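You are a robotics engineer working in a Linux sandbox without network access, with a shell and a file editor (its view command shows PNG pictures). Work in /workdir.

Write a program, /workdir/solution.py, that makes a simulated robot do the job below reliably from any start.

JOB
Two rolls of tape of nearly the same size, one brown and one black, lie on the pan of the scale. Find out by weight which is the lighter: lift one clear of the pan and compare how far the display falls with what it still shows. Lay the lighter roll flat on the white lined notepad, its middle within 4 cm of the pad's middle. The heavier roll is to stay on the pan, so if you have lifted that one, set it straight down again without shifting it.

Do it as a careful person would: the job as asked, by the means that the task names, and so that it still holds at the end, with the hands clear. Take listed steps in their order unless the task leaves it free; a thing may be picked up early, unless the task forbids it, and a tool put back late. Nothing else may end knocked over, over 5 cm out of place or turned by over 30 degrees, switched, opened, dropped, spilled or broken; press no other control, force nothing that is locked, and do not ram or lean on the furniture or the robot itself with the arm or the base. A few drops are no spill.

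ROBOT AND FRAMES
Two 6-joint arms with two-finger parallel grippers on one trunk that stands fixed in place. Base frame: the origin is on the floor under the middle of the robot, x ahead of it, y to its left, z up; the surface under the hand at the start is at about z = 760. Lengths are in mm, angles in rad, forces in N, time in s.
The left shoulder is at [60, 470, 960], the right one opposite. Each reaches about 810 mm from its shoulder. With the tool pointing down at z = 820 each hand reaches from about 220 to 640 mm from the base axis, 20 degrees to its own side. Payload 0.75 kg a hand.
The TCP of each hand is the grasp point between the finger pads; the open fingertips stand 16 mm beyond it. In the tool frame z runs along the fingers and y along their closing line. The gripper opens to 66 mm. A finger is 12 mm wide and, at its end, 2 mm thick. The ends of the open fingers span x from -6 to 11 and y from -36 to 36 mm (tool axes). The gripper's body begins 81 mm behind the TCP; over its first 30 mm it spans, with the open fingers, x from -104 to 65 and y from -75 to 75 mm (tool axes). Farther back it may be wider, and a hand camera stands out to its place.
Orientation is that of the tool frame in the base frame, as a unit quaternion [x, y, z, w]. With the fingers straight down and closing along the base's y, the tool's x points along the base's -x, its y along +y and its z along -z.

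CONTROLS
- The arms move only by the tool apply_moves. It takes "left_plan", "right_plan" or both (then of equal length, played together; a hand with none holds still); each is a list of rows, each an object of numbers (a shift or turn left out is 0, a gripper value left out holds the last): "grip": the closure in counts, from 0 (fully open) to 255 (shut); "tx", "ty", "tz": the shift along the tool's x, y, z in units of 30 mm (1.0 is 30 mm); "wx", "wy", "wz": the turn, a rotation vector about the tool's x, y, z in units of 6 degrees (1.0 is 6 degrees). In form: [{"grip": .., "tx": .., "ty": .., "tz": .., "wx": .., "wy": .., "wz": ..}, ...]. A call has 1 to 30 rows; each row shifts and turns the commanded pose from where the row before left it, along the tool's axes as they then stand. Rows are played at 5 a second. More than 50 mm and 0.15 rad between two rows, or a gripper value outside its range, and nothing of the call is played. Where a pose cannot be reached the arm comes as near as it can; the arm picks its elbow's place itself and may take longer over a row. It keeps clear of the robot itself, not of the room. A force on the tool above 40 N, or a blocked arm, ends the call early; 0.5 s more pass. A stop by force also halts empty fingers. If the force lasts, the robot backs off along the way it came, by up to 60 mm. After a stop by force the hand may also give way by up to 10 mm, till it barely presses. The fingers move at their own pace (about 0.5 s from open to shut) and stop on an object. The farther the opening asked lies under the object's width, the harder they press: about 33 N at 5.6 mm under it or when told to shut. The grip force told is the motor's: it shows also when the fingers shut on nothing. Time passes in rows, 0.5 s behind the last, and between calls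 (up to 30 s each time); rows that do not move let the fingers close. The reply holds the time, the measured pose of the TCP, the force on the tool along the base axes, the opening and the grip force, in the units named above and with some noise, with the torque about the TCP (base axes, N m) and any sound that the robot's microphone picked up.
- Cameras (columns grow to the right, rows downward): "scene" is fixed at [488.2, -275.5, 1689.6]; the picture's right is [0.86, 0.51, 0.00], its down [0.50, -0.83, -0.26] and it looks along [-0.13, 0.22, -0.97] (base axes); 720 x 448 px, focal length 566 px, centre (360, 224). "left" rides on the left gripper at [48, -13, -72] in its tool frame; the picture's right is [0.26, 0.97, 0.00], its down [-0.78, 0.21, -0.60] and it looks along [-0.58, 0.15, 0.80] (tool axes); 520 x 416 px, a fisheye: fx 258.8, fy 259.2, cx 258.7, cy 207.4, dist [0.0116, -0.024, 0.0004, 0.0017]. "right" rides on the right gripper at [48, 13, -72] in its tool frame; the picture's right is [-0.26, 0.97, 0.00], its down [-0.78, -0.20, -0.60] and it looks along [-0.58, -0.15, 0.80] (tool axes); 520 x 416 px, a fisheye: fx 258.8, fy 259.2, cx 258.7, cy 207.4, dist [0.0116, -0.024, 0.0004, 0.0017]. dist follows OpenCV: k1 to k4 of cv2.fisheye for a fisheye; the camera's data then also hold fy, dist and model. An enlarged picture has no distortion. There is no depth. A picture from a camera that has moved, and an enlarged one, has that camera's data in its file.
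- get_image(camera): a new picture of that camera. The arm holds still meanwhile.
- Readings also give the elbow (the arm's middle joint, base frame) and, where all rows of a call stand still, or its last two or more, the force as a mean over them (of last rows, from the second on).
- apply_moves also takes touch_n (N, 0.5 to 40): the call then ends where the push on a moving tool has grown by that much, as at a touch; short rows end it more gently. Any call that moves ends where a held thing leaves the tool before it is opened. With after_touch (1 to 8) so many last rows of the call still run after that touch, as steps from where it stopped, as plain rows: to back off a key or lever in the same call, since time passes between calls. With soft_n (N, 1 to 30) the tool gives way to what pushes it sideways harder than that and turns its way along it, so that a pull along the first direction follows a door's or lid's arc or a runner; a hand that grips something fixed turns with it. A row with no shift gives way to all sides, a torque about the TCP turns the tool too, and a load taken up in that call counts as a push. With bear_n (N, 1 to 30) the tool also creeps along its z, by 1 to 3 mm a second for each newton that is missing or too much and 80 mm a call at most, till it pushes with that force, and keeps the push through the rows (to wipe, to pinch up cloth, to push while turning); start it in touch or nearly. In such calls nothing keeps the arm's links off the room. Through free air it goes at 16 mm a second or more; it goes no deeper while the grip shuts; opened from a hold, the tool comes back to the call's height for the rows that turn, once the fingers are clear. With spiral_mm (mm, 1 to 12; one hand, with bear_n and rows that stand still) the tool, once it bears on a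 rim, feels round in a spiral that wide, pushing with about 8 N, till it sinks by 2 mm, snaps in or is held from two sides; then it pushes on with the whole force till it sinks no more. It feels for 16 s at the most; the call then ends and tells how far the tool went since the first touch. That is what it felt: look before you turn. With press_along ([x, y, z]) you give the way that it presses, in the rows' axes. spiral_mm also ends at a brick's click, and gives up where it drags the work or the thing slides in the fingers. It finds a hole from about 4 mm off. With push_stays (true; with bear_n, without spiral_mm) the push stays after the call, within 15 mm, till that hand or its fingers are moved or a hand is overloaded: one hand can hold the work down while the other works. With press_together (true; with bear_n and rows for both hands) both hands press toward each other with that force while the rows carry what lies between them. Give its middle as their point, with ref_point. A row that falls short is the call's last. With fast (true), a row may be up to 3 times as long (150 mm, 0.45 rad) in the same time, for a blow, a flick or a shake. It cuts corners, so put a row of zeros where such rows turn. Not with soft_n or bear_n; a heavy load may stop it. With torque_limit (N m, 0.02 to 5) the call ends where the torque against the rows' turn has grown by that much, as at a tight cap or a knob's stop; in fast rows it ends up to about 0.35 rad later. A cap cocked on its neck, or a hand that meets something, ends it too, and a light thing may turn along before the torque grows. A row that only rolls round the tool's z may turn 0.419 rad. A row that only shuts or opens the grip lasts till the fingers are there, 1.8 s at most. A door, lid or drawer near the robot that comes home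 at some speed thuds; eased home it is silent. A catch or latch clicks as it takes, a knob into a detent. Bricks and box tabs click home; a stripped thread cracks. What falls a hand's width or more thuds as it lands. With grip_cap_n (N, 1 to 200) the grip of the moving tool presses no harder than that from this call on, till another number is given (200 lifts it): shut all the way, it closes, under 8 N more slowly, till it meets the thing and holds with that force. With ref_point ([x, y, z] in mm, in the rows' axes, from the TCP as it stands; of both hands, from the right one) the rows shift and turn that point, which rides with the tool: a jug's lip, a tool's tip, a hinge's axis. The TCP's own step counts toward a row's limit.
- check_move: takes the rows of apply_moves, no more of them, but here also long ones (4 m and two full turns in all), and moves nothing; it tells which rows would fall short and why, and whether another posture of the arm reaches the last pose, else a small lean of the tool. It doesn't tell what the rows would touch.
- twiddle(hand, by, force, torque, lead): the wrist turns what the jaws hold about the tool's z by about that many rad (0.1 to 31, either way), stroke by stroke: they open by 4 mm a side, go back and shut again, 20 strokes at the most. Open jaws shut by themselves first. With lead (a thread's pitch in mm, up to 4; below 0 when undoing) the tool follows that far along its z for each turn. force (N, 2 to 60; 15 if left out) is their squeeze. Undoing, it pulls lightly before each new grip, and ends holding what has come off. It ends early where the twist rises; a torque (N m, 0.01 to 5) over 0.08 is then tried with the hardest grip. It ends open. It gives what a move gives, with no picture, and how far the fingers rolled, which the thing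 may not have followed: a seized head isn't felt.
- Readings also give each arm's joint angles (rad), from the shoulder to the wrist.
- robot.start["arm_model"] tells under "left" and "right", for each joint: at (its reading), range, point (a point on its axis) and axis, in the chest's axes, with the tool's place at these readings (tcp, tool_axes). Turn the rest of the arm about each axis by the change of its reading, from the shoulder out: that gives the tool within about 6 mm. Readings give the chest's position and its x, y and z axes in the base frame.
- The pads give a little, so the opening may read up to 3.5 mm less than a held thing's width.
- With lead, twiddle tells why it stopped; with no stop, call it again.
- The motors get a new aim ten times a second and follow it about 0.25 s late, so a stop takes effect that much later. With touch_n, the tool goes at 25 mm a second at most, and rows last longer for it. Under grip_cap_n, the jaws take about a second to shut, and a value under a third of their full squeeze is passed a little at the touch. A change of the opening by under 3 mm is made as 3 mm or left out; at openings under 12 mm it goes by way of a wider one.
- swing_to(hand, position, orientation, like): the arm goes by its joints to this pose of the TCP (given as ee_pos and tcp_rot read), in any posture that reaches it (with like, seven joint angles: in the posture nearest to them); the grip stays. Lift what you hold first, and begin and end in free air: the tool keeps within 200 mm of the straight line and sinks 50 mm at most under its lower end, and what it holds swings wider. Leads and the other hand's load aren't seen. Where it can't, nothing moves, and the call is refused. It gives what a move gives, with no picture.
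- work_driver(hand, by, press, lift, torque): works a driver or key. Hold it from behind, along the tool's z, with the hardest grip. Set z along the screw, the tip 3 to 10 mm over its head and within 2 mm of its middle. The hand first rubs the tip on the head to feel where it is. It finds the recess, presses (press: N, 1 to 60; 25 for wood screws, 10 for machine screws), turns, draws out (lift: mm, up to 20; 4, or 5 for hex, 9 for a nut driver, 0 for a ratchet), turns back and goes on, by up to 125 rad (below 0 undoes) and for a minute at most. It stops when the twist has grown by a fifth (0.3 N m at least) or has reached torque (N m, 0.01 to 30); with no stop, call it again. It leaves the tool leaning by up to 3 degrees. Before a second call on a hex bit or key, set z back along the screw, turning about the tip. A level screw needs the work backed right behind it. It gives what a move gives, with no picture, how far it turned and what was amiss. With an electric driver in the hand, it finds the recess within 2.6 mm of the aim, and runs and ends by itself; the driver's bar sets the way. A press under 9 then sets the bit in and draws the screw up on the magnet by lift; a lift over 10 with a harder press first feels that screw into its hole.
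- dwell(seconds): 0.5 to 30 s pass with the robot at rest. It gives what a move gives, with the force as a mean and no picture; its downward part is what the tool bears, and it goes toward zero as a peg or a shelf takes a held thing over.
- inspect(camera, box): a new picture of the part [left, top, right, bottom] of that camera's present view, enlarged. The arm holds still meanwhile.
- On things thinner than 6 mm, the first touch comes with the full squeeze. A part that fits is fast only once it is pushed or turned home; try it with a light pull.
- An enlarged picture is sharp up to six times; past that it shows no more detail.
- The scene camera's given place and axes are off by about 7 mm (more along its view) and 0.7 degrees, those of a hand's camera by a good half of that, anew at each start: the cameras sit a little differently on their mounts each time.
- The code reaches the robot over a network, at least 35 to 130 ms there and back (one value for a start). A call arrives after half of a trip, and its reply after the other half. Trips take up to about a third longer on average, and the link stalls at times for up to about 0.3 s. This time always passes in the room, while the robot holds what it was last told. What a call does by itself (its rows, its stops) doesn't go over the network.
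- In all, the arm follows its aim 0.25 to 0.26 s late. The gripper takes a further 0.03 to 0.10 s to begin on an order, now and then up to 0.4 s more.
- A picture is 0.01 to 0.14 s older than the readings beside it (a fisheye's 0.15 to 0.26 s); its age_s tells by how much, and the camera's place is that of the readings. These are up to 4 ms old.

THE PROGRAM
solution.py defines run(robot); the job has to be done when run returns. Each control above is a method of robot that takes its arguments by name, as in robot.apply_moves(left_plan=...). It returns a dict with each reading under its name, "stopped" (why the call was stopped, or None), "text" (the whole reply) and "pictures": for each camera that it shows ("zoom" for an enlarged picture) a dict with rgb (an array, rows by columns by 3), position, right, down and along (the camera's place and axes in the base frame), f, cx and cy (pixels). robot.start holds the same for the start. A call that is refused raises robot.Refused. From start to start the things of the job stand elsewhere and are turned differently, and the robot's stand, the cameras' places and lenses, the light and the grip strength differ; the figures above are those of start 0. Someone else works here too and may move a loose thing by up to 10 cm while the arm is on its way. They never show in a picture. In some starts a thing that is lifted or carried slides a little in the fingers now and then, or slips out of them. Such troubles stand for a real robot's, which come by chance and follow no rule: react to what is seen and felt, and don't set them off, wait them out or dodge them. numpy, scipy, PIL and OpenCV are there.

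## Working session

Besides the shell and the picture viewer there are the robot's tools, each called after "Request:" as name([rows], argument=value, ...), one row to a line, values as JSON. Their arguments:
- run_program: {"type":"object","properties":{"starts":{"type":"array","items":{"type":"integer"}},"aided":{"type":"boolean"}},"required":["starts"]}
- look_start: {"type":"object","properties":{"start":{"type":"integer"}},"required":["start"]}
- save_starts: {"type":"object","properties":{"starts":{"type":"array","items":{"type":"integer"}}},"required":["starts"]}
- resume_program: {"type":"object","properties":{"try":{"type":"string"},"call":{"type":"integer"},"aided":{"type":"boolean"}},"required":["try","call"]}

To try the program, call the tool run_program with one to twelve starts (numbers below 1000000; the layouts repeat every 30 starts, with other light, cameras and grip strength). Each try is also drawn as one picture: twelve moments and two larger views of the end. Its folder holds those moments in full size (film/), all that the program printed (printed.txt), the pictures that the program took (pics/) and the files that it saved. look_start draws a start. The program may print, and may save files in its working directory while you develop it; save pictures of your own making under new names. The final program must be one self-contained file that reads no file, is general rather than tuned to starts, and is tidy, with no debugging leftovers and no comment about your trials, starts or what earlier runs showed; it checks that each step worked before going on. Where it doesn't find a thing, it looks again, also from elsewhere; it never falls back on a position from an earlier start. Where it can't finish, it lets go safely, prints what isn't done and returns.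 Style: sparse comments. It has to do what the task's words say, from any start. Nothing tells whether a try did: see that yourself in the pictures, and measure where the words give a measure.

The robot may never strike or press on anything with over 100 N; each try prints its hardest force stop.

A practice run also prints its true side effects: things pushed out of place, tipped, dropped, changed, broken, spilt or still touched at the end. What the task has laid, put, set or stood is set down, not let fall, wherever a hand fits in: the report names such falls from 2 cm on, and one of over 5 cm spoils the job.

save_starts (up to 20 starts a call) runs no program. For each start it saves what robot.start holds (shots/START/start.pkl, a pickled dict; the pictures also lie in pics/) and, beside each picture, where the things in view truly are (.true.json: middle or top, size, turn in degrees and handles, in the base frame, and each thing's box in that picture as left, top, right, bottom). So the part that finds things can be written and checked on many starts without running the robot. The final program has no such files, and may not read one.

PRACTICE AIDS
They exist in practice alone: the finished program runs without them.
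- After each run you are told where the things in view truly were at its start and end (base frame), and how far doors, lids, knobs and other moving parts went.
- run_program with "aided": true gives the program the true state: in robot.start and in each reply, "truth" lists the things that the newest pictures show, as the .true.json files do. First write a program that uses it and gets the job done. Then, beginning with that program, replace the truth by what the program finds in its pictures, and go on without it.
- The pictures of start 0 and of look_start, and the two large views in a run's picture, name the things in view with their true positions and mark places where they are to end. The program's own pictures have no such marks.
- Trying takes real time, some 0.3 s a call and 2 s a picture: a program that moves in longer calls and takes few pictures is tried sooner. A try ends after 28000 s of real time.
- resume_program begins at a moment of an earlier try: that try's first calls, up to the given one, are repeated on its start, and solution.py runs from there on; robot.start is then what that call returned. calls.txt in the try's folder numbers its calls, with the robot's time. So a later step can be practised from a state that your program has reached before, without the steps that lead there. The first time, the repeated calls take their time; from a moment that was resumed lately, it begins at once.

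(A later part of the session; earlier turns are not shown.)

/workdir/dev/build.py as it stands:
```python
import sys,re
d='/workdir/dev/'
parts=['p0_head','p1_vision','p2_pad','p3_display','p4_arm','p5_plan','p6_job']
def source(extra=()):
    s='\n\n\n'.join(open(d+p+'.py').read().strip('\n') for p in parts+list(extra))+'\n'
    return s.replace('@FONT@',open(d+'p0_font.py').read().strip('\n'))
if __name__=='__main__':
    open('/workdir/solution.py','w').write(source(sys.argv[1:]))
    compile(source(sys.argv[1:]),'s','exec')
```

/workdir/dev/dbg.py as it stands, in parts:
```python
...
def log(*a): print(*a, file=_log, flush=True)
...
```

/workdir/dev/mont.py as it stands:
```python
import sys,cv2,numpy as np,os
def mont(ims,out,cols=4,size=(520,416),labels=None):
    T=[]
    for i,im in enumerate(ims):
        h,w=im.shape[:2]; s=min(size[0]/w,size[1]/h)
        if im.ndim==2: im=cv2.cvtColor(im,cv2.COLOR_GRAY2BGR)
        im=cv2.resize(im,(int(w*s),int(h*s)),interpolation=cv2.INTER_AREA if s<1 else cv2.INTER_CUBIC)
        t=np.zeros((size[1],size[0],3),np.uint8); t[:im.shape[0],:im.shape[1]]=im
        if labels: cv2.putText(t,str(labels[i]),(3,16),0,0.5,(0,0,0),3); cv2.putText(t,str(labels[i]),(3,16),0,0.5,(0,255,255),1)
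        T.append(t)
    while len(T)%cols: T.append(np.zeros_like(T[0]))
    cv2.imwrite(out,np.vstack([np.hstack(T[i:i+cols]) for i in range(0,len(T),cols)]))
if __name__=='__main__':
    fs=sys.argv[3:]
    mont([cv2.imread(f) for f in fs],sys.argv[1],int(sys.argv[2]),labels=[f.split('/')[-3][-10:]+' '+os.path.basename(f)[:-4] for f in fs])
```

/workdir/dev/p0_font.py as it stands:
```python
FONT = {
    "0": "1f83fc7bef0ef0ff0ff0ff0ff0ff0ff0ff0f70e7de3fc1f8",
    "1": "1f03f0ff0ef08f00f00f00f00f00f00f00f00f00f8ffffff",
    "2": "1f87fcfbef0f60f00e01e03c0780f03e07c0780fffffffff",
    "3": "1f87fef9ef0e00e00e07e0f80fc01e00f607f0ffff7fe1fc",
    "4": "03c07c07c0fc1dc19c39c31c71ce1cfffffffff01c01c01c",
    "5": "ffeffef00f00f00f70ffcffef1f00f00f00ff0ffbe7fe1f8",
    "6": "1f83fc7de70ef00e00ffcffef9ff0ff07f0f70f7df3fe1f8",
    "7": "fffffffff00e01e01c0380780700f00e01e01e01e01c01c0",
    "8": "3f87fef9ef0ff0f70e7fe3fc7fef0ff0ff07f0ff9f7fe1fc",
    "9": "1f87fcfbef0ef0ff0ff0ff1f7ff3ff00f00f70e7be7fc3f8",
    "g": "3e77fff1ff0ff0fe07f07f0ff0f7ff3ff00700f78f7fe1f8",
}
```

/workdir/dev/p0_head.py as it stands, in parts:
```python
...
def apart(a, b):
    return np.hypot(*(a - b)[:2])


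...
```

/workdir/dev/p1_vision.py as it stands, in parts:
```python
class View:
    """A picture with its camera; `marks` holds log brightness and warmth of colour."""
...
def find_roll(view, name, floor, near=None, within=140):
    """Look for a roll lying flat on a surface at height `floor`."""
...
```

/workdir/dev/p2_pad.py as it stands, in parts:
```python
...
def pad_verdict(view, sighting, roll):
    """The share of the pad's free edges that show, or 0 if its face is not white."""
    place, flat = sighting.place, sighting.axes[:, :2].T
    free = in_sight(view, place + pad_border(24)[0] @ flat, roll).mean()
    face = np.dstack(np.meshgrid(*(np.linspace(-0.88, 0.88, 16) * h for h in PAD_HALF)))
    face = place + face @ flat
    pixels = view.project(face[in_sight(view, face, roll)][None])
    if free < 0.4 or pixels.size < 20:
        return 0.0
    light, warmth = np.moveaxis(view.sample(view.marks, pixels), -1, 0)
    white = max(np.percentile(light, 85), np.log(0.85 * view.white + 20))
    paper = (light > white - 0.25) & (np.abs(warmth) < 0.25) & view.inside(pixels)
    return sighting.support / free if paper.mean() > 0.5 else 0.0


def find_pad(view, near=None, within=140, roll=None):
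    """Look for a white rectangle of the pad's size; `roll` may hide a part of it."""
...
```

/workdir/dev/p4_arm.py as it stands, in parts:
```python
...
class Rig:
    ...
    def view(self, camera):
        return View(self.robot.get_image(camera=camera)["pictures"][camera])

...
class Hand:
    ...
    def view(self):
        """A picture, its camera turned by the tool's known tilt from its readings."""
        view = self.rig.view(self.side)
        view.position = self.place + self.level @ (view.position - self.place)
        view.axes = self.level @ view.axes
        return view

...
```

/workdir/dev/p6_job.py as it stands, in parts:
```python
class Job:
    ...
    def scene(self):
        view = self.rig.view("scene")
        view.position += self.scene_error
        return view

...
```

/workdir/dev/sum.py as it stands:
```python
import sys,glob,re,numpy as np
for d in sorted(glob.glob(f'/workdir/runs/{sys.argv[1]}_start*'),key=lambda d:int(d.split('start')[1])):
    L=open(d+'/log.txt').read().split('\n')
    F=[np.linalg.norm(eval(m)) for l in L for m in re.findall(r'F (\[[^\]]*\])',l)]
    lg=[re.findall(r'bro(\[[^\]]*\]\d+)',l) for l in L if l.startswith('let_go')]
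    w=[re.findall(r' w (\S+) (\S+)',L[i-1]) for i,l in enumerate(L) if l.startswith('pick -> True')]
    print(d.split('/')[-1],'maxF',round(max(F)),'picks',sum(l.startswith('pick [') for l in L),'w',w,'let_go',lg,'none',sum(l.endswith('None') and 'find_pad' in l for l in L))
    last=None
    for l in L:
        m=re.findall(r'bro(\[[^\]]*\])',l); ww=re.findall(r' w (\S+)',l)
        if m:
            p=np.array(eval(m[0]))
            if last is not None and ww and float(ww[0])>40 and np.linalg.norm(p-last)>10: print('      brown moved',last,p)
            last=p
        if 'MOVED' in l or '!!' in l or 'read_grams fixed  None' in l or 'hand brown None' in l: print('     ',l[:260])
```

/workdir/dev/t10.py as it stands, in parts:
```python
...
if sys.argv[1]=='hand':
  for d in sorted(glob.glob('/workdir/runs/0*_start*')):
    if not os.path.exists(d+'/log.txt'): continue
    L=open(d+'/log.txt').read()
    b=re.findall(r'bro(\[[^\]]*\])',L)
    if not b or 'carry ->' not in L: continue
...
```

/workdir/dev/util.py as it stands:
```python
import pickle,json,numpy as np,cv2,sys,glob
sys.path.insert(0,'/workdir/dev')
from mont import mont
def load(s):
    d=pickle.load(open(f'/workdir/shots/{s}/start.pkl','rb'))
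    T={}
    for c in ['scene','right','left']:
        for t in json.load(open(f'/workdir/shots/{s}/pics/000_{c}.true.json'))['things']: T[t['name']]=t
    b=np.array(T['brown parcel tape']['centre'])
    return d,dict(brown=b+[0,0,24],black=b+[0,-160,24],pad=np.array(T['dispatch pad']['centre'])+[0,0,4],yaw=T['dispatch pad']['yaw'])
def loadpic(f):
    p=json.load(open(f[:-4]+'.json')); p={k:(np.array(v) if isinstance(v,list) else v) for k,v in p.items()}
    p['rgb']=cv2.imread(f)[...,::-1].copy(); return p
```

Request:
run_program(starts=[41,42,44,45,46,47,48,49,51,52,53,57], aided=true)

```text
start 41: the program ran to its end; ended at 65 s after 74 calls; force stops 0; side effects: none; picture: runs/016_start41/film.png
truly, at the start (base frame, mm): brown parcel tape middle [490.0, -147.0, 889.0], turned -90.0 degrees; dispatch pad middle [346.0, 54.0, 764.0], turned -114.0 degrees; parcel scale tare button middle [346.0, -287.0, 824.0], slid to -0.0 (shut 0.0, open 2.0); duct tape middle [490.0, -307.0, 889.0], turned -90.0 degrees; parcel scale middle [490.0, -227.0, 970.0], turned -90.0 degrees; shipping label middle [505.0, 115.0, 761.0], its own corners [[464.0, 52.0, 761.0], [540.0, 48.0, 761.0], [546.0, 178.0, 761.0], [470.0, 182.0, 761.0]], 100% lying open; amber parcel tape middle [318.0, 329.0, 782.0], turned -90.0 degrees
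truly, at the end (base frame, mm): brown parcel tape middle [557.0, -161.0, 889.0], turned -100.0 degrees; dispatch pad middle [346.0, 54.0, 764.0], turned -114.0 degrees; yellow parcel tape middle [336.0, 434.0, 784.0], turned -90.0 degrees; black divider board middle [472.0, 397.0, 835.0], turned -111.0 degrees; amber parcel tape middle [318.0, 329.0, 782.0], turned -90.0 degrees; parcel scale tare button middle [346.0, -287.0, 824.0], slid to -0.0 (shut 0.0, open 2.0); duct tape middle [490.0, -307.0, 889.0], turned -90.0 degrees; mat grip pack middle [471.0, 390.0, 776.0], turned -93.0 degrees; mat grip pack middle [467.0, 390.0, 768.0], turned -93.0 degrees; mat grip pack middle [461.0, 346.0, 776.0], turned -93.0 degrees; black grip box middle [497.0, 367.0, 797.0], turned -93.0 degrees; mat grip pack middle [469.0, 345.0, 768.0], turned -93.0 degrees; mat grip pack middle [463.0, 301.0, 776.0], turned -93.0 degrees
truly, parts that move: parcel scale tare button slides from 0 (shut) to 2 (open) mm: -0 at the start, -0 to -0 on the way, -0 at the end
Not done: the display could not be read.

start 42: the program ran to its end; ended at 56 s after 47 calls; force stops 0; side effects: none; picture: runs/016_start42/film.png
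truly, at the start (base frame, mm): brown parcel tape middle [490.0, -323.0, 889.0], turned -90.0 degrees; dispatch pad middle [333.0, -112.0, 764.0], turned -156.0 degrees; black divider board middle [472.0, 397.0, 835.0], turned -111.0 degrees; yellow parcel tape middle [336.0, 434.0, 784.0], turned -90.0 degrees; mat grip pack middle [469.0, 435.0, 776.0], turned -93.0 degrees; white ballpoint pen middle [382.0, 491.0, 766.0], turned -93.0 degrees; mat grip pack middle [471.0, 390.0, 776.0], turned -93.0 degrees; black grip box middle [497.0, 367.0, 797.0], turned -93.0 degrees; mat grip pack middle [461.0, 346.0, 776.0], turned -93.0 degrees; amber parcel tape middle [318.0, 329.0, 782.0], turned -90.0 degrees; white ballpoint pen middle [532.0, 473.0, 766.0], turned -91.0 degrees; mat grip pack middle [469.0, 345.0, 768.0], turned -93.0 degrees; mat grip pack middle [463.0, 301.0, 776.0], turned -93.0 degrees; mat grip pack middle [459.0, 301.0, 768.0], turned -93.0 degrees; duct tape middle [490.0, -483.0, 889.0], turned -90.0 degrees; orange crayon marker middle [559.0, 356.0, 774.0], turned 177.0 degrees
truly, at the end (base frame, mm): brown parcel tape middle [326.0, -107.0, 792.0], turned -92.0 degrees; dispatch pad middle [334.0, -112.0, 764.0], turned -156.0 degrees; parcel scale tare button middle [346.0, -463.0, 824.0], slid to -0.0 (shut 0.0, open 2.0); duct tape middle [490.0, -483.0, 889.0], turned -90.0 degrees; yellow parcel tape middle [336.0, 434.0, 784.0], turned -90.0 degrees; white ballpoint pen middle [382.0, 491.0, 766.0], turned -93.0 degrees; black divider board middle [472.0, 397.0, 835.0], turned -111.0 degrees; parcel scale middle [490.0, -403.0, 970.0], turned -90.0 degrees; amber parcel tape middle [318.0, 329.0, 782.0], turned -90.0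 degrees; mat grip pack middle [471.0, 390.0, 776.0], turned -93.0 degrees; mat grip pack middle [461.0, 346.0, 776.0], turned -93.0 degrees; black grip box middle [497.0, 367.0, 797.0], turned -93.0 degrees; mat grip pack middle [469.0, 345.0, 768.0], turned -93.0 degrees; mat grip pack middle [463.0, 301.0, 776.0], turned -93.0 degrees
truly, parts that move: parcel scale tare button slides from 0 (shut) to 2 (open) mm: -0 at the start, -0 to -0 on the way, -0 at the end; top drawer unit drawer slides from 0 (shut) to 455 (open) mm: 0 at the start, 0 to 0 on the way, 0 at the end; stapler arm turns from 0 (shut) to 9 (open) degrees: -0 at the start, -0 to -0 on the way, -0 at the end
The brown roll weighs 200 g and the black roll 240 g.
The brown roll lies 10 mm from the notepad's middle.
The black roll lies on the pan.

start 44: the program ran to its end; ended at 58 s after 49 calls; force stops 0; side effects: none; picture: runs/016_start44/film.png
truly, at the start (base frame, mm): brown parcel tape middle [490.0, -156.0, 889.0], turned -90.0 degrees; dispatch pad middle [335.0, 52.0, 764.0], turned 129.0 degrees; parcel scale tare button middle [346.0, -296.0, 824.0], slid to -0.0 (shut 0.0, open 2.0); duct tape middle [490.0, -316.0, 889.0], turned -90.0 degrees; parcel scale middle [490.0, -236.0, 970.0], turned -90.0 degrees; amber parcel tape middle [318.0, 329.0, 782.0], turned -90.0 degrees; shipping label middle [505.0, 115.0, 761.0], its own corners [[464.0, 52.0, 761.0], [540.0, 48.0, 761.0], [546.0, 178.0, 761.0], [470.0, 182.0, 761.0]], 100% lying open; mat grip pack middle [463.0, 301.0, 776.0], turned -93.0 degrees; mat grip pack middle [461.0, 346.0, 776.0], turned -93.0 degrees; black divider board middle [472.0, 397.0, 835.0], turned -111.0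 degrees; mat grip pack middle [469.0, 345.0, 768.0], turned -93.0 degrees; yellow parcel tape middle [336.0, 434.0, 784.0], turned -90.0 degrees
truly, at the end (base frame, mm): brown parcel tape middle [331.0, 43.0, 792.0], turned -41.0 degrees; dispatch pad middle [335.0, 52.0, 764.0], turned 129.0 degrees; yellow parcel tape middle [336.0, 434.0, 784.0], turned -90.0 degrees; black divider board middle [472.0, 397.0, 835.0], turned -111.0 degrees; amber parcel tape middle [318.0, 329.0, 782.0], turned -90.0 degrees; parcel scale tare button middle [346.0, -296.0, 824.0], slid to -0.0 (shut 0.0, open 2.0); duct tape middle [490.0, -316.0, 889.0], turned -90.0 degrees; mat grip pack middle [471.0, 390.0, 776.0], turned -93.0 degrees; mat grip pack middle [461.0, 346.0, 776.0], turned -93.0 degrees; black grip box middle [497.0, 367.0, 797.0], turned -93.0 degrees; mat grip pack middle [469.0, 345.0, 768.0], turned -93.0 degrees; mat grip pack middle [463.0, 301.0, 776.0], turned -93.0 degrees
truly, parts that move: parcel scale tare button slides from 0 (shut) to 2 (open) mm: -0 at the start, -0 to -0 on the way, -0 at the end
The brown roll weighs 200 g and the black roll 240 g.
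The brown roll lies 10 mm from the notepad's middle.
The black roll lies on the pan.

start 45: the program ran to its end; ended at 57 s after 48 calls; force stops 0; side effects: none; picture: runs/016_start45/film.png
truly, at the start (base frame, mm): brown parcel tape middle [440.0, -160.0, 889.0], turned -90.0 degrees; dispatch pad middle [310.0, 50.0, 764.0], turned -90.0 degrees; duct tape middle [440.0, -320.0, 889.0], turned -90.0 degrees; parcel scale middle [440.0, -240.0, 970.0], turned -90.0 degrees; parcel scale tare button middle [296.0, -300.0, 824.0], slid to -0.0 (shut 0.0, open 2.0); shipping label middle [455.0, 65.0, 761.0], its own corners [[414.0, 2.0, 761.0], [490.0, -2.0, 761.0], [496.0, 128.0, 761.0], [420.0, 132.0, 761.0]], 100% lying open; amber parcel tape middle [268.0, 279.0, 782.0], turned -90.0 degrees; mat grip pack middle [413.0, 251.0, 776.0], turned -93.0 degrees; black divider board middle [422.0, 347.0, 835.0], turned -111.0 degrees; mat grip pack middle [411.0, 296.0, 776.0], turned -93.0 degrees; mat grip pack middle [419.0, 295.0, 768.0], turned -93.0 degrees; black grip box middle [447.0, 317.0, 797.0], turned -93.0 degrees; mat grip pack middle [421.0, 340.0, 776.0], turned -93.0 degrees; yellow parcel tape middle [286.0, 384.0, 784.0], turned -90.0 degrees; orange crayon marker middle [509.0, 306.0, 774.0], turned 177.0 degrees
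truly, at the end (base frame, mm): brown parcel tape middle [307.0, 44.0, 792.0], turned -14.0 degrees; dispatch pad middle [310.0, 50.0, 764.0], turned -90.0 degrees; yellow parcel tape middle [286.0, 384.0, 784.0], turned -90.0 degrees; duct tape middle [440.0, -320.0, 889.0], turned -90.0 degrees; black divider board middle [422.0, 347.0, 835.0], turned -111.0 degrees; parcel scale tare button middle [296.0, -300.0, 824.0], slid to -0.0 (shut 0.0, open 2.0); mat grip pack middle [421.0, 340.0, 776.0], turned -93.0 degrees; amber parcel tape middle [268.0, 279.0, 782.0], turned -90.0 degrees; black grip box middle [447.0, 317.0, 797.0], turned -93.0 degrees; mat grip pack middle [411.0, 296.0, 776.0], turned -93.0 degrees; grey doormat middle [518.0, 757.0, 775.0], its own corners [[134.0, 1051.0, 730.0], [130.0, 533.0, 731.0], [913.0, 476.0, 778.0], [929.0, 961.0, 778.0]], 100% lying open; grey doormat middle [527.0, 753.0, 770.0], its own corners [[140.0, 1048.0, 729.0], [135.0, 530.0, 729.0], [919.0, 475.0, 773.0], [936.0, 960.0, 773.0]], 100% lying open; mat grip pack middle [419.0, 295.0, 768.0], turned -93.0 degrees; parcel scale middle [440.0, -240.0, 970.0], turned -90.0 degrees; mat grip pack middle [413.0, 251.0, 776.0], turned -93.0 degrees
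truly, parts that move: parcel scale tare button slides from 0 (shut) to 2 (open) mm: -0 at the start, -0 to -0 on the way, -0 at the end
The brown roll weighs 200 g and the black roll 240 g.
The brown roll lies 7 mm from the notepad's middle.
The black roll lies on the pan.

start 46: the program ran to its end; ended at 67 s after 49 calls; force stops 0; side effects: none; picture: runs/016_start46/film.png
truly, at the start (base frame, mm): brown parcel tape middle [440.0, -137.0, 889.0], turned -90.0 degrees; dispatch pad middle [310.0, 73.0, 764.0], turned -90.0 degrees; duct tape middle [440.0, -297.0, 889.0], turned -90.0 degrees; parcel scale middle [440.0, -217.0, 970.0], turned -90.0 degrees; parcel scale tare button middle [296.0, -277.0, 824.0], slid to -0.0 (shut 0.0, open 2.0); shipping label middle [455.0, 65.0, 761.0], its own corners [[414.0, 2.0, 761.0], [490.0, -2.0, 761.0], [496.0, 128.0, 761.0], [420.0, 132.0, 761.0]], 100% lying open; amber parcel tape middle [268.0, 279.0, 782.0], turned -90.0 degrees; mat grip pack middle [413.0, 251.0, 776.0], turned -93.0 degrees; black divider board middle [422.0, 347.0, 835.0], turned -112.0 degrees; mat grip pack middle [411.0, 296.0, 776.0], turned -93.0 degrees; mat grip pack middle [419.0, 295.0, 768.0], turned -93.0 degrees; black grip box middle [447.0, 317.0, 797.0], turned -93.0 degrees; mat grip pack middle [421.0, 340.0, 776.0], turned -93.0 degrees; yellow parcel tape middle [286.0, 384.0, 784.0], turned -90.0 degrees; mat grip pack middle [417.0, 340.0, 768.0], turned -93.0 degrees
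truly, at the end (base frame, mm): brown parcel tape middle [303.0, 73.0, 792.0], turned -39.0 degrees; dispatch pad middle [310.0, 73.0, 764.0], turned -90.0 degrees; yellow parcel tape middle [286.0, 384.0, 784.0], turned -90.0 degrees; black divider board middle [422.0, 347.0, 835.0], turned -112.0 degrees; duct tape middle [440.0, -297.0, 889.0], turned -90.0 degrees; parcel scale tare button middle [296.0, -277.0, 824.0], slid to -0.0 (shut 0.0, open 2.0); mat grip pack middle [421.0, 340.0, 776.0], turned -93.0 degrees; amber parcel tape middle [268.0, 279.0, 782.0], turned -90.0 degrees; black grip box middle [447.0, 317.0, 797.0], turned -93.0 degrees; mat grip pack middle [411.0, 296.0, 776.0], turned -93.0 degrees; grey doormat middle [519.0, 756.0, 775.0], its own corners [[134.0, 1051.0, 730.0], [130.0, 533.0, 731.0], [913.0, 476.0, 778.0], [929.0, 961.0, 778.0]], 100% lying open; mat grip pack middle [419.0, 295.0, 768.0], turned -93.0 degrees; grey doormat middle [527.0, 752.0, 770.0], its own corners [[141.0, 1048.0, 729.0], [135.0, 530.0, 729.0], [919.0, 475.0, 773.0], [937.0, 960.0, 773.0]], 100% lying open; mat grip pack middle [413.0, 251.0, 776.0], turned -93.0 degrees; small white box middle [577.0, 393.0, 774.0], turned -94.0 degrees
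truly, parts that move: parcel scale tare button slides from 0 (shut) to 2 (open) mm: -0 at the start, -0 to -0 on the way, -0 at the end
The brown roll weighs 200 g and the black roll 240 g.
The brown roll lies 8 mm from the notepad's middle.
The black roll lies on the pan.

start 47: the program ran to its end; ended at 67 s after 50 calls; force stops 0; side effects: none; picture: runs/016_start47/film.png
truly, at the start (base frame, mm): brown parcel tape middle [540.0, -123.0, 889.0], turned -90.0 degrees; dispatch pad middle [410.0, 87.0, 764.0], turned -90.0 degrees; amber parcel tape middle [368.0, 329.0, 782.0], turned -90.0 degrees; shipping label middle [555.0, 115.0, 761.0], its own corners [[514.0, 52.0, 761.0], [590.0, 48.0, 761.0], [596.0, 178.0, 761.0], [520.0, 182.0, 761.0]], 100% lying open; mat grip pack middle [513.0, 301.0, 776.0], turned -93.0 degrees; parcel scale tare button middle [396.0, -263.0, 824.0], slid to -0.0 (shut 0.0, open 2.0)
truly, at the end (base frame, mm): brown parcel tape middle [420.0, 93.0, 792.0], turned -50.0 degrees; dispatch pad middle [410.0, 87.0, 764.0], turned -90.0 degrees; yellow parcel tape middle [386.0, 434.0, 784.0], turned -90.0 degrees; black divider board middle [522.0, 397.0, 835.0], turned -111.0 degrees; amber parcel tape middle [368.0, 329.0, 782.0], turned -90.0 degrees; parcel scale tare button middle [396.0, -263.0, 824.0], slid to -0.0 (shut 0.0, open 2.0); mat grip pack middle [521.0, 390.0, 776.0], turned -93.0 degrees; duct tape middle [540.0, -283.0, 889.0], turned -90.0 degrees; mat grip pack middle [511.0, 346.0, 776.0], turned -93.0 degrees; black grip box middle [547.0, 367.0, 797.0], turned -93.0 degrees; mat grip pack middle [519.0, 345.0, 768.0], turned -93.0 degrees
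truly, parts that move: parcel scale tare button slides from 0 (shut) to 2 (open) mm: -0 at the start, -0 to -0 on the way, -0 at the end; top drawer unit drawer slides from 0 (shut) to 455 (open) mm: 0 at the start, 0 to 0 on the way, 0 at the end
The brown roll weighs 200 g and the black roll 240 g.
The brown roll lies 11 mm from the notepad's middle.
The black roll lies on the pan.

start 48: the program ran to its end; ended at 111 s after 72 calls; force stops 0; side effects: none; picture: runs/016_start48/film.png
truly, at the start (base frame, mm): brown parcel tape middle [440.0, -109.0, 889.0], turned -90.0 degrees; dispatch pad middle [310.0, 101.0, 764.0], turned -90.0 degrees; duct tape middle [440.0, -269.0, 889.0], turned -90.0 degrees; parcel scale tare button middle [296.0, -249.0, 824.0], slid to -0.0 (shut 0.0, open 2.0); parcel scale middle [440.0, -189.0, 970.0], turned -90.0 degrees; amber parcel tape middle [268.0, 279.0, 782.0], turned -90.0 degrees; mat grip pack middle [413.0, 251.0, 776.0], turned -93.0 degrees; black divider board middle [422.0, 347.0, 835.0], turned -112.0 degrees; mat grip pack middle [411.0, 296.0, 776.0], turned -93.0 degrees; shipping label middle [455.0, 65.0, 761.0], its own corners [[414.0, 2.0, 761.0], [490.0, -2.0, 761.0], [496.0, 128.0, 761.0], [420.0, 132.0, 761.0]], 100% lying open; mat grip pack middle [419.0, 295.0, 768.0], turned -93.0 degrees; black grip box middle [447.0, 317.0, 797.0], turned -93.0 degrees; mat grip pack middle [421.0, 340.0, 776.0], turned -93.0 degrees; mat grip pack middle [417.0, 340.0, 768.0], turned -93.0 degrees; yellow parcel tape middle [286.0, 384.0, 784.0], turned -90.0 degrees; orange crayon marker middle [509.0, 306.0, 774.0], turned 177.0 degrees
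truly, at the end (base frame, mm): brown parcel tape middle [318.0, 104.0, 792.0], turned -31.0 degrees; dispatch pad middle [310.0, 101.0, 764.0], turned -90.0 degrees; white ballpoint pen middle [333.0, 441.0, 766.0], turned -93.0 degrees; yellow parcel tape middle [286.0, 384.0, 784.0], turned -90.0 degrees; black divider board middle [422.0, 347.0, 835.0], turned -112.0 degrees; duct tape middle [440.0, -269.0, 889.0], turned -90.0 degrees; mat grip pack middle [421.0, 340.0, 776.0], turned -93.0 degrees; parcel scale tare button middle [296.0, -249.0, 824.0], slid to -0.0 (shut 0.0, open 2.0); mat grip pack middle [417.0, 340.0, 768.0], turned -93.0 degrees; amber parcel tape middle [268.0, 279.0, 782.0], turned -90.0 degrees; black grip box middle [447.0, 317.0, 797.0], turned -93.0 degrees; mat grip pack middle [411.0, 296.0, 776.0], turned -93.0 degrees; grey doormat middle [519.0, 756.0, 775.0], its own corners [[134.0, 1051.0, 730.0], [130.0, 533.0, 731.0], [913.0, 476.0, 778.0], [929.0, 961.0, 778.0]], 100% lying open; mat grip pack middle [419.0, 295.0, 768.0], turned -93.0 degrees; grey doormat middle [527.0, 752.0, 770.0], its own corners [[141.0, 1048.0, 729.0], [135.0, 530.0, 729.0], [919.0, 475.0, 773.0], [937.0, 960.0, 773.0]], 100% lying open; mat grip pack middle [413.0, 251.0, 776.0], turned -93.0 degrees
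truly, parts that move: parcel scale tare button slides from 0 (shut) to 2 (open) mm: -0 at the start, -0 to -0 on the way, -0 at the end
The brown roll weighs 200 g and the black roll 240 g.
Not done: the notepad was not found.

start 49: the program ran to its end; ended at 58 s after 47 calls; force stops 0; side effects: none; picture: runs/016_start49/film.png
truly, at the start (base frame, mm): brown parcel tape middle [490.0, -137.0, 889.0], turned -90.0 degrees; dispatch pad middle [374.0, 48.0, 764.0], turned -137.0 degrees; parcel scale tare button middle [346.0, -277.0, 824.0], slid to -0.0 (shut 0.0, open 2.0); duct tape middle [490.0, -297.0, 889.0], turned -90.0 degrees; parcel scale middle [490.0, -217.0, 970.0], turned -90.0 degrees; amber parcel tape middle [318.0, 329.0, 782.0], turned -90.0 degrees; shipping label middle [505.0, 115.0, 761.0], its own corners [[464.0, 52.0, 761.0], [540.0, 48.0, 761.0], [546.0, 178.0, 761.0], [470.0, 182.0, 761.0]], 100% lying open; mat grip pack middle [463.0, 301.0, 776.0], turned -93.0 degrees; mat grip pack middle [461.0, 346.0, 776.0], turned -93.0 degrees; black divider board middle [472.0, 397.0, 835.0], turned -112.0 degrees; mat grip pack middle [469.0, 345.0, 768.0], turned -93.0 degrees; yellow parcel tape middle [336.0, 434.0, 784.0], turned -90.0 degrees; black grip box middle [497.0, 367.0, 797.0], turned -93.0 degrees
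truly, at the end (base frame, mm): brown parcel tape middle [381.0, 47.0, 792.0], turned -76.0 degrees; dispatch pad middle [374.0, 48.0, 764.0], turned -137.0 degrees; yellow parcel tape middle [336.0, 434.0, 784.0], turned -90.0 degrees; black divider board middle [472.0, 397.0, 835.0], turned -112.0 degrees; amber parcel tape middle [318.0, 329.0, 782.0], turned -90.0 degrees; duct tape middle [490.0, -297.0, 889.0], turned -90.0 degrees; parcel scale tare button middle [346.0, -277.0, 824.0], slid to -0.0 (shut 0.0, open 2.0); mat grip pack middle [471.0, 390.0, 776.0], turned -93.0 degrees; mat grip pack middle [461.0, 346.0, 776.0], turned -93.0 degrees; black grip box middle [497.0, 367.0, 797.0], turned -93.0 degrees; mat grip pack middle [469.0, 345.0, 768.0], turned -93.0 degrees; mat grip pack middle [463.0, 301.0, 776.0], turned -93.0 degrees
truly, parts that move: parcel scale tare button slides from 0 (shut) to 2 (open) mm: -0 at the start, -0 to -0 on the way, -0 at the end
The brown roll weighs 200 g and the black roll 240 g.
The brown roll lies 7 mm from the notepad's middle.
The black roll lies on the pan.

start 51: the program ran to its end; ended at 67 s after 52 calls; force stops 0; side effects: none; picture: runs/016_start51/film.png
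truly, at the start (base frame, mm): brown parcel tape middle [490.0, -112.0, 889.0], turned -90.0 degrees; dispatch pad middle [323.0, 54.0, 764.0], turned -75.0 degrees; parcel scale tare button middle [346.0, -252.0, 824.0], slid to -0.0 (shut 0.0, open 2.0); duct tape middle [490.0, -272.0, 889.0], turned -90.0 degrees; parcel scale middle [490.0, -192.0, 970.0], turned -90.0 degrees; amber parcel tape middle [318.0, 329.0, 782.0], turned -90.0 degrees; shipping label middle [505.0, 115.0, 761.0], its own corners [[464.0, 52.0, 761.0], [540.0, 48.0, 761.0], [546.0, 178.0, 761.0], [470.0, 182.0, 761.0]], 100% lying open; mat grip pack middle [461.0, 346.0, 776.0], turned -93.0 degrees; black divider board middle [472.0, 397.0, 835.0], turned -111.0 degrees; mat grip pack middle [469.0, 345.0, 768.0], turned -93.0 degrees; yellow parcel tape middle [336.0, 434.0, 784.0], turned -90.0 degrees; black grip box middle [497.0, 367.0, 797.0], turned -93.0 degrees
truly, at the end (base frame, mm): brown parcel tape middle [314.0, 73.0, 792.0], turned -71.0 degrees; dispatch pad middle [323.0, 54.0, 764.0], turned -76.0 degrees; yellow parcel tape middle [336.0, 434.0, 784.0], turned -90.0 degrees; black divider board middle [472.0, 397.0, 835.0], turned -111.0 degrees; amber parcel tape middle [318.0, 329.0, 782.0], turned -90.0 degrees; mat grip pack middle [471.0, 390.0, 776.0], turned -93.0 degrees; mat grip pack middle [467.0, 390.0, 768.0], turned -93.0 degrees; parcel scale tare button middle [346.0, -252.0, 824.0], slid to -0.0 (shut 0.0, open 2.0); duct tape middle [490.0, -272.0, 889.0], turned -90.0 degrees; mat grip pack middle [461.0, 346.0, 776.0], turned -93.0 degrees; black grip box middle [497.0, 367.0, 797.0], turned -93.0 degrees; mat grip pack middle [469.0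, 345.0, 768.0], turned -93.0 degrees; mat grip pack middle [463.0, 301.0, 776.0], turned -93.0 degrees
truly, parts that move: parcel scale tare button slides from 0 (shut) to 2 (open) mm: -0 at the start, -0 to -0 on the way, -0 at the end
The brown roll weighs 200 g and the black roll 240 g.
The brown roll lies 20 mm from the notepad's middle.
The black roll lies on the pan.

start 52: the program ran to its end; ended at 76 s after 59 calls; force stops 0; side effects: none; picture: runs/016_start52/film.png
truly, at the start (base frame, mm): brown parcel tape middle [490.0, -64.0, 889.0], turned -90.0 degrees; dispatch pad middle [360.0, 146.0, 764.0], turned -90.0 degrees; parcel scale tare button middle [346.0, -204.0, 824.0], slid to -0.0 (shut 0.0, open 2.0); duct tape middle [490.0, -224.0, 889.0], turned -90.0 degrees; parcel scale middle [490.0, -144.0, 970.0], turned -90.0 degrees; amber parcel tape middle [318.0, 329.0, 782.0], turned -90.0 degrees; shipping label middle [505.0, 115.0, 761.0], its own corners [[464.0, 52.0, 761.0], [540.0, 48.0, 761.0], [546.0, 178.0, 761.0], [470.0, 182.0, 761.0]], 100% lying open; mat grip pack middle [463.0, 301.0, 776.0], turned -93.0 degrees; mat grip pack middle [459.0, 301.0, 768.0], turned -93.0 degrees; black divider board middle [472.0, 397.0, 835.0], turned -112.0 degrees; mat grip pack middle [461.0, 346.0, 776.0], turned -93.0 degrees; mat grip pack middle [469.0, 345.0, 768.0], turned -93.0 degrees; yellow parcel tape middle [336.0, 434.0, 784.0], turned -90.0 degrees; black grip box middle [497.0, 367.0, 797.0], turned -93.0 degrees; mat grip pack middle [471.0, 390.0, 776.0], turned -93.0 degrees
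truly, at the end (base frame, mm): brown parcel tape middle [357.0, 144.0, 792.0], turned -67.0 degrees; dispatch pad middle [360.0, 146.0, 764.0], turned -90.0 degrees; black divider board middle [472.0, 397.0, 835.0], turned -112.0 degrees; amber parcel tape middle [318.0, 329.0, 782.0], turned -90.0 degrees; mat grip pack middle [471.0, 390.0, 776.0], turned -93.0 degrees; mat grip pack middle [467.0, 390.0, 768.0], turned -93.0 degrees; mat grip pack middle [461.0, 346.0, 776.0], turned -93.0 degrees; black grip box middle [497.0, 367.0, 797.0], turned -93.0 degrees; mat grip pack middle [469.0, 345.0, 768.0], turned -93.0 degrees; mat grip pack middle [463.0, 301.0, 776.0], turned -93.0 degrees; mat grip pack middle [459.0, 301.0, 768.0], turned -93.0 degrees; duct tape middle [490.0, -224.0, 889.0], turned -90.0 degrees; parcel scale tare button middle [346.0, -204.0, 824.0], slid to -0.0 (shut 0.0, open 2.0)
truly, parts that move: parcel scale tare button slides from 0 (shut) to 2 (open) mm: -0 at the start, -0 to -0 on the way, -0 at the end
The brown roll weighs 200 g and the black roll 240 g.
The brown roll lies 3 mm from the notepad's middle.
The black roll lies on the pan.

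start 53: the program ran to its end; ended at 65 s after 50 calls; force stops 0; side effects: none; picture: runs/016_start53/film.png
truly, at the start (base frame, mm): brown parcel tape middle [540.0, -76.0, 889.0], turned -90.0 degrees; dispatch pad middle [410.0, 134.0, 764.0], turned -90.0 degrees; amber parcel tape middle [368.0, 329.0, 782.0], turned -90.0 degrees
truly, at the end (base frame, mm): brown parcel tape middle [409.0, 139.0, 792.0], turned -73.0 degrees; dispatch pad middle [410.0, 134.0, 764.0], turned -90.0 degrees; yellow parcel tape middle [386.0, 434.0, 784.0], turned -90.0 degrees; black divider board middle [522.0, 397.0, 835.0], turned -112.0 degrees; amber parcel tape middle [368.0, 329.0, 782.0], turned -90.0 degrees; mat grip pack middle [521.0, 390.0, 776.0], turned -93.0 degrees; mat grip pack middle [517.0, 390.0, 768.0], turned -93.0 degrees; mat grip pack middle [511.0, 346.0, 776.0], turned -93.0 degrees; black grip box middle [547.0, 367.0, 797.0], turned -93.0 degrees; parcel scale tare button middle [396.0, -216.0, 824.0], slid to -0.0 (shut 0.0, open 2.0); mat grip pack middle [519.0, 345.0, 768.0], turned -93.0 degrees
truly, parts that move: parcel scale tare button slides from 0 (shut) to 2 (open) mm: -0 at the start, -0 to -0 on the way, -0 at the end; top drawer unit drawer slides from 0 (shut) to 455 (open) mm: 0 at the start, 0 to 0 on the way, 0 at the end
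The brown roll weighs 200 g and the black roll 240 g.
The brown roll lies 6 mm from the notepad's middle.
The black roll lies on the pan.

start 57: the program ran to its end; ended at 65 s after 50 calls; force stops 0; side effects: none; picture: runs/016_start57/film.png
truly, at the start (base frame, mm): brown parcel tape middle [490.0, -53.0, 889.0], turned -90.0 degrees; dispatch pad middle [360.0, 157.0, 764.0], turned -90.0 degrees; black divider board middle [472.0, 397.0, 835.0], turned -111.0 degrees; amber parcel tape middle [318.0, 329.0, 782.0], turned -90.0 degrees; mat grip pack middle [463.0, 301.0, 776.0], turned -93.0 degrees; mat grip pack middle [459.0, 301.0, 768.0], turned -93.0 degrees; parcel scale tare button middle [346.0, -193.0, 824.0], slid to -0.0 (shut 0.0, open 2.0); mat grip pack middle [461.0, 346.0, 776.0], turned -93.0 degrees; mat grip pack middle [469.0, 345.0, 768.0], turned -93.0 degrees; black grip box middle [497.0, 367.0, 797.0], turned -93.0 degrees; mat grip pack middle [471.0, 390.0, 776.0], turned -93.0 degrees; duct tape middle [490.0, -213.0, 889.0], turned -90.0 degrees; yellow parcel tape middle [336.0, 434.0, 784.0], turned -90.0 degrees; mat grip pack middle [467.0, 390.0, 768.0], turned -93.0 degrees; shipping label middle [505.0, 115.0, 761.0], its own corners [[464.0, 52.0, 761.0], [540.0, 48.0, 761.0], [546.0, 178.0, 761.0], [470.0, 182.0, 761.0]], 100% lying open; parcel scale middle [490.0, -133.0, 970.0], turned -90.0 degrees
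truly, at the end (base frame, mm): brown parcel tape middle [361.0, 155.0, 792.0], turned -60.0 degrees; dispatch pad middle [360.0, 157.0, 764.0], turned -90.0 degrees; yellow parcel tape middle [336.0, 434.0, 784.0], turned -90.0 degrees; black divider board middle [472.0, 397.0, 835.0], turned -111.0 degrees; amber parcel tape middle [318.0, 329.0, 782.0], turned -90.0 degrees; mat grip pack middle [471.0, 390.0, 776.0], turned -93.0 degrees; mat grip pack middle [467.0, 390.0, 768.0], turned -93.0 degrees; mat grip pack middle [461.0, 346.0, 776.0], turned -93.0 degrees; black grip box middle [497.0, 367.0, 797.0], turned -93.0 degrees; mat grip pack middle [469.0, 345.0, 768.0], turned -93.0 degrees; mat grip pack middle [463.0, 301.0, 776.0], turned -93.0 degrees; mat grip pack middle [459.0, 301.0, 768.0], turned -93.0 degrees
truly, parts that move: parcel scale tare button slides from 0 (shut) to 2 (open) mm: -0 at the start, -0 to -0 on the way, -0 at the end
The brown roll weighs 200 g and the black roll 240 g.
The brown roll lies 4 mm from the notepad's middle.
The black roll lies on the pan.
```

```bash
cd /workdir && python3 dev/sum.py 016
```

```text
016_start41 maxF 21 picks 2 w [[('18.3', '30.7')]] let_go [['[557, -161, 889]0']] none 0
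      brown moved [ 490 -147  889] [ 544 -154  889]
      brown moved [ 544 -154  889] [ 564 -157  889]
        !! stopped in row 3 (right hand): the held thing left the tool; the commanded pose is now the measured one []
        read_grams fixed  None
        read_grams fixed  None
        read_grams fixed  None
        read_grams fixed  None
        read_grams fixed  None
        read_grams fixed  None
        read_grams fixed  None
        read_grams fixed  None
        read_grams fixed  None
        read_grams fixed  None
        read_grams fixed  None
        read_grams fixed  None
        read_grams fixed  None
        read_grams fixed  None
        read_grams fixed  None
        read_grams fixed  None
016_start42 maxF 20 picks 1 w [[('18.6', '33.3')]] let_go [['[329, -104, 796]5']] none 0
016_start44 maxF 22 picks 1 w [[('18.1', '32.5')]] let_go [['[332, 45, 793]2']] none 0
016_start45 maxF 33 picks 1 w [[('18.9', '33.3')]] let_go [['[307, 44, 793]1']] none 0
016_start46 maxF 26 picks 1 w [[('17.6', '31.0')]] let_go [['[303, 76, 795]4']] none 0
016_start47 maxF 35 picks 2 w [[('18.9', '33.2')]] let_go [['[420, 92, 809]20']] none 0
      brown moved [ 540 -123  889] [ 580 -135  889]
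      brown moved [ 580 -135  889] [ 604 -142  889]
016_start48 maxF 29 picks 1 w [[('17.7', '33.0')]] let_go [['[318, 104, 799]8']] none 9
016_start49 maxF 32 picks 1 w [[('19.4', '32.7')]] let_go [['[382, 49, 793]1']] none 0
016_start51 maxF 30 picks 1 w [[('16.8', '31.0')]] let_go [['[314, 73, 794]2']] none 0
016_start52 maxF 34 picks 3 w [[('21.2', '24.8')]] let_go [['[556, -76, 889]0'], ['[360, 148, 795]3']] none 0
      brown moved [490 -64 889] [519 -70 889]
      brown moved [519 -70 889] [556 -76 889]
016_start53 maxF 33 picks 2 w [[('19.5', '22.1')]] let_go [['[409, 140, 803]12']] none 0
      brown moved [540 -76 889] [594 -83 889]
      brown moved [594 -83 889] [614 -86 889]
016_start57 maxF 35 picks 2 w [[('21.1', '32.7')]] let_go [['[361, 156, 807]17']] none 0
      brown moved [490 -53 889] [544 -81 889]
```

```bash
cd /workdir && sed -n '/^approach -> /,$p' runs/016_start41/log.txt | grep -v read_grams | sed 's/ duc\[.*//' | cut -c1-170; echo; sed -n '/^carry ->/,$p' runs/016_start48/log.txt | grep -v '  t' | cut -c1-120 | head -8;  python3 dev/mont.py /tmp/m.png 3 $(ls runs/016_start41/pics/*zoom.png | sed -n '3p;4p;8p;12p;16p') $(ls runs/016_start48/pics/*scene.png | tail -1)
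```

```text
approach -> 0.8898267749068631
  t21.6 r to [ 527.8 -137.7  900.9] err [-1.2  2.1 -0.9] [ 0.2 -0.   0.2] F [3.9, 2.6, 6.6] w 50.1 0.1 bro[564, -157, 889]0
   opening 0 18.3 [ 526.2 -135.1  899.6] bro[556, -165, 889]0
  t24.4 r to [ 526.2 -135.1  929.6] err [ 0.1 -0.7 -5.2] [-0.5  0.7  0.2] F [-1.1, -0.4, -12.0] w 18.3 30.7 bro[557, -166, 914]1
pick -> True
grams [] bro[557, -166, 914]1
grams -> 240
  !! stopped in row 3 (right hand): the held thing left the tool; the commanded pose is now the measured one []
  t29.0 r to [ 527.  -135.3  935.9] err [0.9 0.4 7. ]  F [-2.1, -0.9, -1.2] w 0.0 22.7 bro[557, -161, 889]0
grams [] bro[557, -161, 889]0
grams -> 440
put_back [] bro[557, -161, 889]0
set_down [] bro[557, -161, 889]0
let_go [] bro[557, -161, 889]0
  t33.3 r to [ 527.9 -135.  1018. ] err [ 0.6 -1.9  3.4]  F [-0.9, -0.6, -8.2] w 0.0 22.7 bro[557, -161, 889]0
set_down -> False
grams [] bro[557, -161, 889]0
watch_display [1] bro[557, -161, 889]0
  t39.5 l to [ 255.   139.5 1250. ] err [-3.1  2.9  2.1] [-0.2 -0.3  0. ] F [-0.4, -1.9, -7.6] w 66.0 0.0 bro[557, -161, 889]0
watch_display [2] bro[557, -161, 889]0
  t45.8 l to [ 240.   174.5 1280. ] err [-2.4  1.4  0.9] [-0.2 -0.1  0.2] F [-1.1, -1.7, -8.3] w 66.0 0.1 bro[557, -161, 889]0
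watch_display [3] bro[557, -161, 889]0
  t52.1 l to [ 225.   209.5 1310. ] err [-1.7  1.1  1.3] [-0.5 -0.4 -0.2] F [-1.0, -1.6, -9.0] w 66.0 0.2 bro[557, -161, 889]0
  t61.0 l to [ 279.9  560.1 1070. ] err [ 1.1  2.8 -5.8] [-1.6  0.4 -0.2] F [-0.3, -0.3, 7.2] w 66.0 0.0 bro[557, -161, 889]0
  t65.2 r to [ 279.9 -559.9 1070. ] err [-4.9  3.4  3.1] [ 0.7 -1.7  0.4] F [9.8, -4.6, 5.4] w 0.0 22.4 bro[557, -161, 889]0

carry -> True
search_roll ['brown'] bro[318, 104, 792]0 duc[440, -269, 889]0 dis[310, 101, 764]0
  find_roll fixed brown None
  find_roll fixed brown (array([323.5, 107.7, 807.9]), 0.83, array([ 0.1, -0.1]))
search_pad [] bro[318, 104, 792]0 duc[440, -269, 889]0 dis[310, 101, 764]0
  find_pad fixed  None
  find_pad fixed  None
  find_pad hand  None
```

View /tmp/m.png

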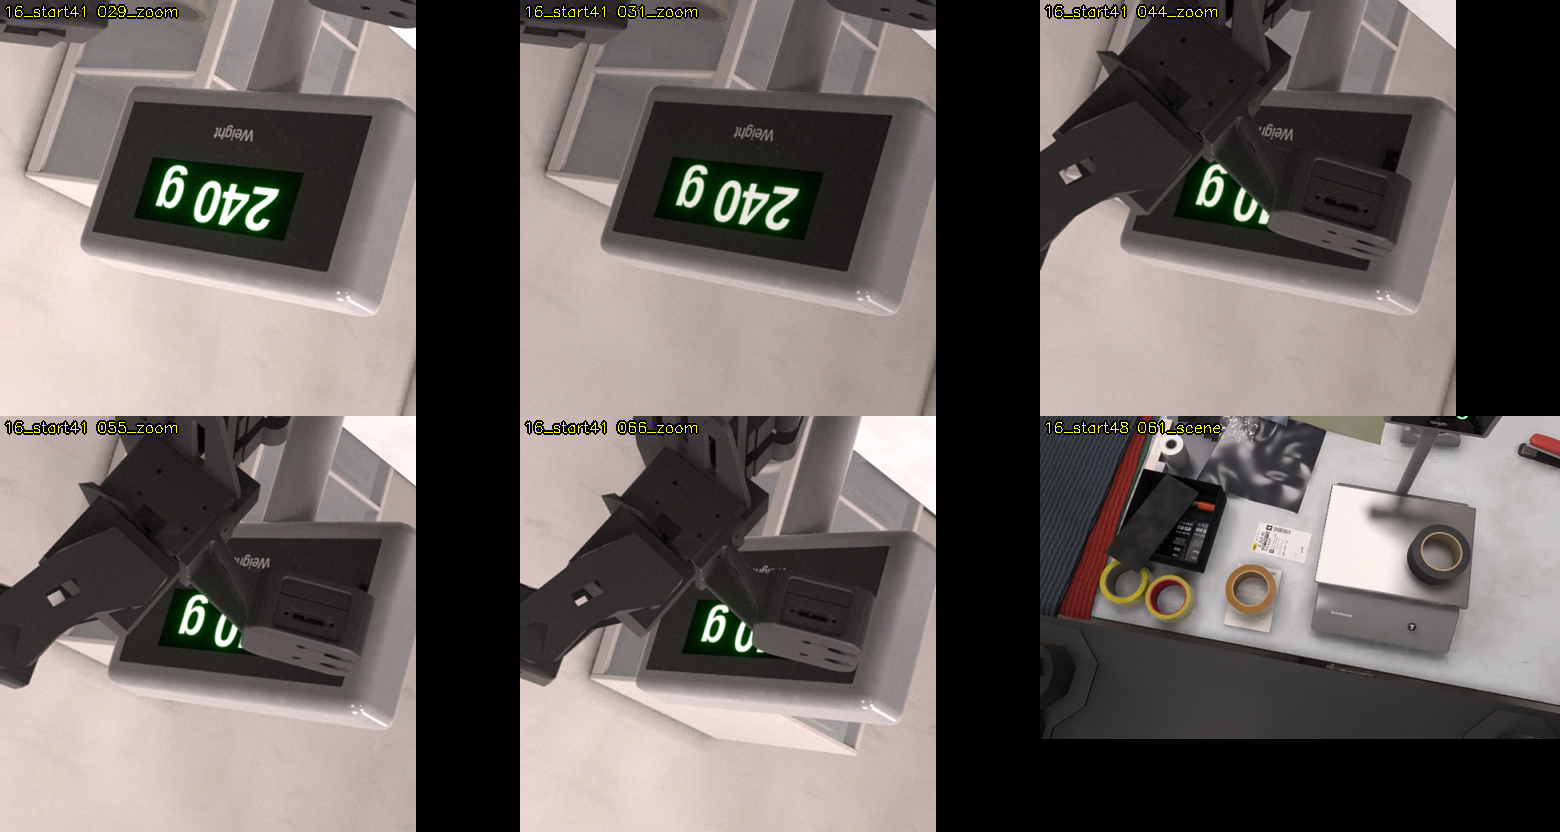

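```bash
cd /workdir && cat > dev/t11.py <<'E'
import sys,re,os; sys.path.insert(0,'/workdir/dev')
from util import *
import build
src=build.source().replace('    return sighting.support / free if paper.mean() > 0.5 else 0.0','    INFO.append((place,sighting.support/free,free,paper.mean(),np.median(light)-np.log(view.white+20),np.percentile(light,85)-np.log(view.white+20),np.median(warmth)))\n    return sighting.support / free if paper.mean() > 0.5 else 0.0')
INFO=[]
exec(src)
R=[]
for d in sorted(glob.glob('/workdir/runs/0*_start*'))[int(sys.argv[1])::2]:
    if not os.path.exists(d+'/log.txt'): continue
    L=open(d+'/log.txt').read()
    b=re.findall(r'bro(\[[^\]]*\])',L); p=re.findall(r'dis(\[[^\]]*\])',L)
    if not b or 'carry ->' not in L: continue
    f=sorted(glob.glob(d+'/pics/*scene.png'))[-1]
    v=View(loadpic(f)); t=np.array(eval(b[-1]))+(0,0,24.); pad=np.array(eval(p[-1]),float)
    r=find_roll(v,'brown',764,t,60)
    if not r: print(d,'no roll'); continue
    pad=pad+r.place-t
    INFO.clear(); s=find_pad(v,pad,160,r.place)
    good=[i for i in INFO if apart(i[0],pad)<8]; bad=[i for i in INFO if apart(i[0],pad)>=8]
    g=max(good,key=lambda i:i[1],default=None); bb=max(bad,key=lambda i:i[1]*(i[3]>0.3),default=None)
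    if not g or g[1]<0.85 or g[3]<0.75 or (bb[1]>0.6 and bb[3]>0.3): print(d[14:],s and round(apart(s.place,pad)),'good',g and np.round(g[1:],2),'bad',round(apart(bb[0],pad)),np.round(bb[1:],2))
E
(python3 dev/t11.py 0 > /tmp/a.txt &  python3 dev/t11.py 1 > /tmp/b.txt; wait); cat /tmp/a.txt /tmp/b.txt
```

```text
011_start18 1 good [ 0.88  0.72  0.71 -0.13  0.01  0.07] bad 63 [ 0.6   0.69  0.9  -0.02  0.04 -0.  ]
011_start21 1 good [ 0.96  0.75  0.98 -0.18 -0.09  0.06] bad 31 [ 0.61  0.66  0.88 -0.2  -0.08 -0.01]
011_start23 2 good [ 0.91  0.56  0.96 -0.06  0.01  0.04] bad 90 [0.72 0.68 1.   0.03 0.05 0.05]
011_start27 0 good [ 0.97  0.79  0.89 -0.09  0.    0.06] bad 34 [ 0.76  0.61  1.   -0.02  0.02  0.04]
014_start24 1 good [ 0.99  0.76  0.65 -0.06  0.1   0.04] bad 67 [ 0.55  0.59  0.99 -0.04 -0.01 -0.02]
015_start38 1 good [0.99 0.73 0.86 0.03 0.08 0.01] bad 47 [ 0.61  0.64  0.86 -0.12  0.02 -0.01]
015_start50 None good [ 0.88  0.8   0.5  -0.31 -0.06  0.08] bad 103 [ 0.55  0.77  0.94 -0.1  -0.07  0.  ]
016_start42 1 good [ 1.    0.72  0.95 -0.05  0.04  0.02] bad 71 [ 0.65  0.67  0.84 -0.12 -0.06 -0.03]
016_start45 0 good [ 0.97  0.67  0.91 -0.16 -0.04  0.05] bad 16 [ 0.68  0.72  1.   -0.15 -0.03  0.03]
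016_start47 1 good [ 1.    0.76  0.89 -0.12 -0.04  0.05] bad 35 [ 0.76  0.57  0.97 -0.09 -0.05  0.01]
016_start49 0 good [ 0.97  0.74  0.55 -0.18  0.06  0.04] bad 80 [ 0.67  0.74  0.95 -0.05 -0.01 -0.03]
016_start57 None good None bad 71 [ 0.59  0.7   0.99 -0.02  0.04 -0.01]
010_start17 1 good [ 0.95  0.69  0.71 -0.19 -0.05  0.06] bad 31 [ 0.77  0.48  0.99 -0.04 -0.02 -0.  ]
011_start19 1 good [ 1.    0.64  0.68 -0.19 -0.03  0.06] bad 78 [ 0.57  0.72  1.   -0.05 -0.02 -0.01]
011_start22 1 good [ 0.97  0.62  0.73 -0.03  0.11  0.05] bad 39 [ 0.76  0.65  0.75 -0.03  0.05  0.  ]
015_start33 2 good [ 0.98  0.66  0.76 -0.14 -0.06  0.06] bad 25 [ 0.71  0.65  0.83 -0.15 -0.05  0.06]
015_start35 0 good [ 0.99  0.76  0.98 -0.14 -0.05  0.05] bad 68 [ 0.68  0.67  0.95 -0.09 -0.05 -0.01]
015_start43 0 good [ 1.    0.67  0.78 -0.08  0.08  0.06] bad 77 [ 0.64  0.7   0.99  0.05  0.11 -0.01]
016_start44 1 good [ 1.    0.62  0.94 -0.02  0.03  0.05] bad 70 [ 0.7   0.62  0.96 -0.15 -0.08 -0.02]
016_start46 1 good [ 0.85  0.72  0.94 -0.14 -0.03  0.04] bad 89 [ 0.63  0.71  0.99 -0.06 -0.01 -0.03]
016_start48 None good None bad 55 [ 0.55  0.74  0.91 -0.09 -0.03 -0.01]
016_start53 1 good [ 0.93  0.64  0.96 -0.13 -0.02  0.05] bad 120 [0.62 0.84 0.87 0.05 0.15 0.01]
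```

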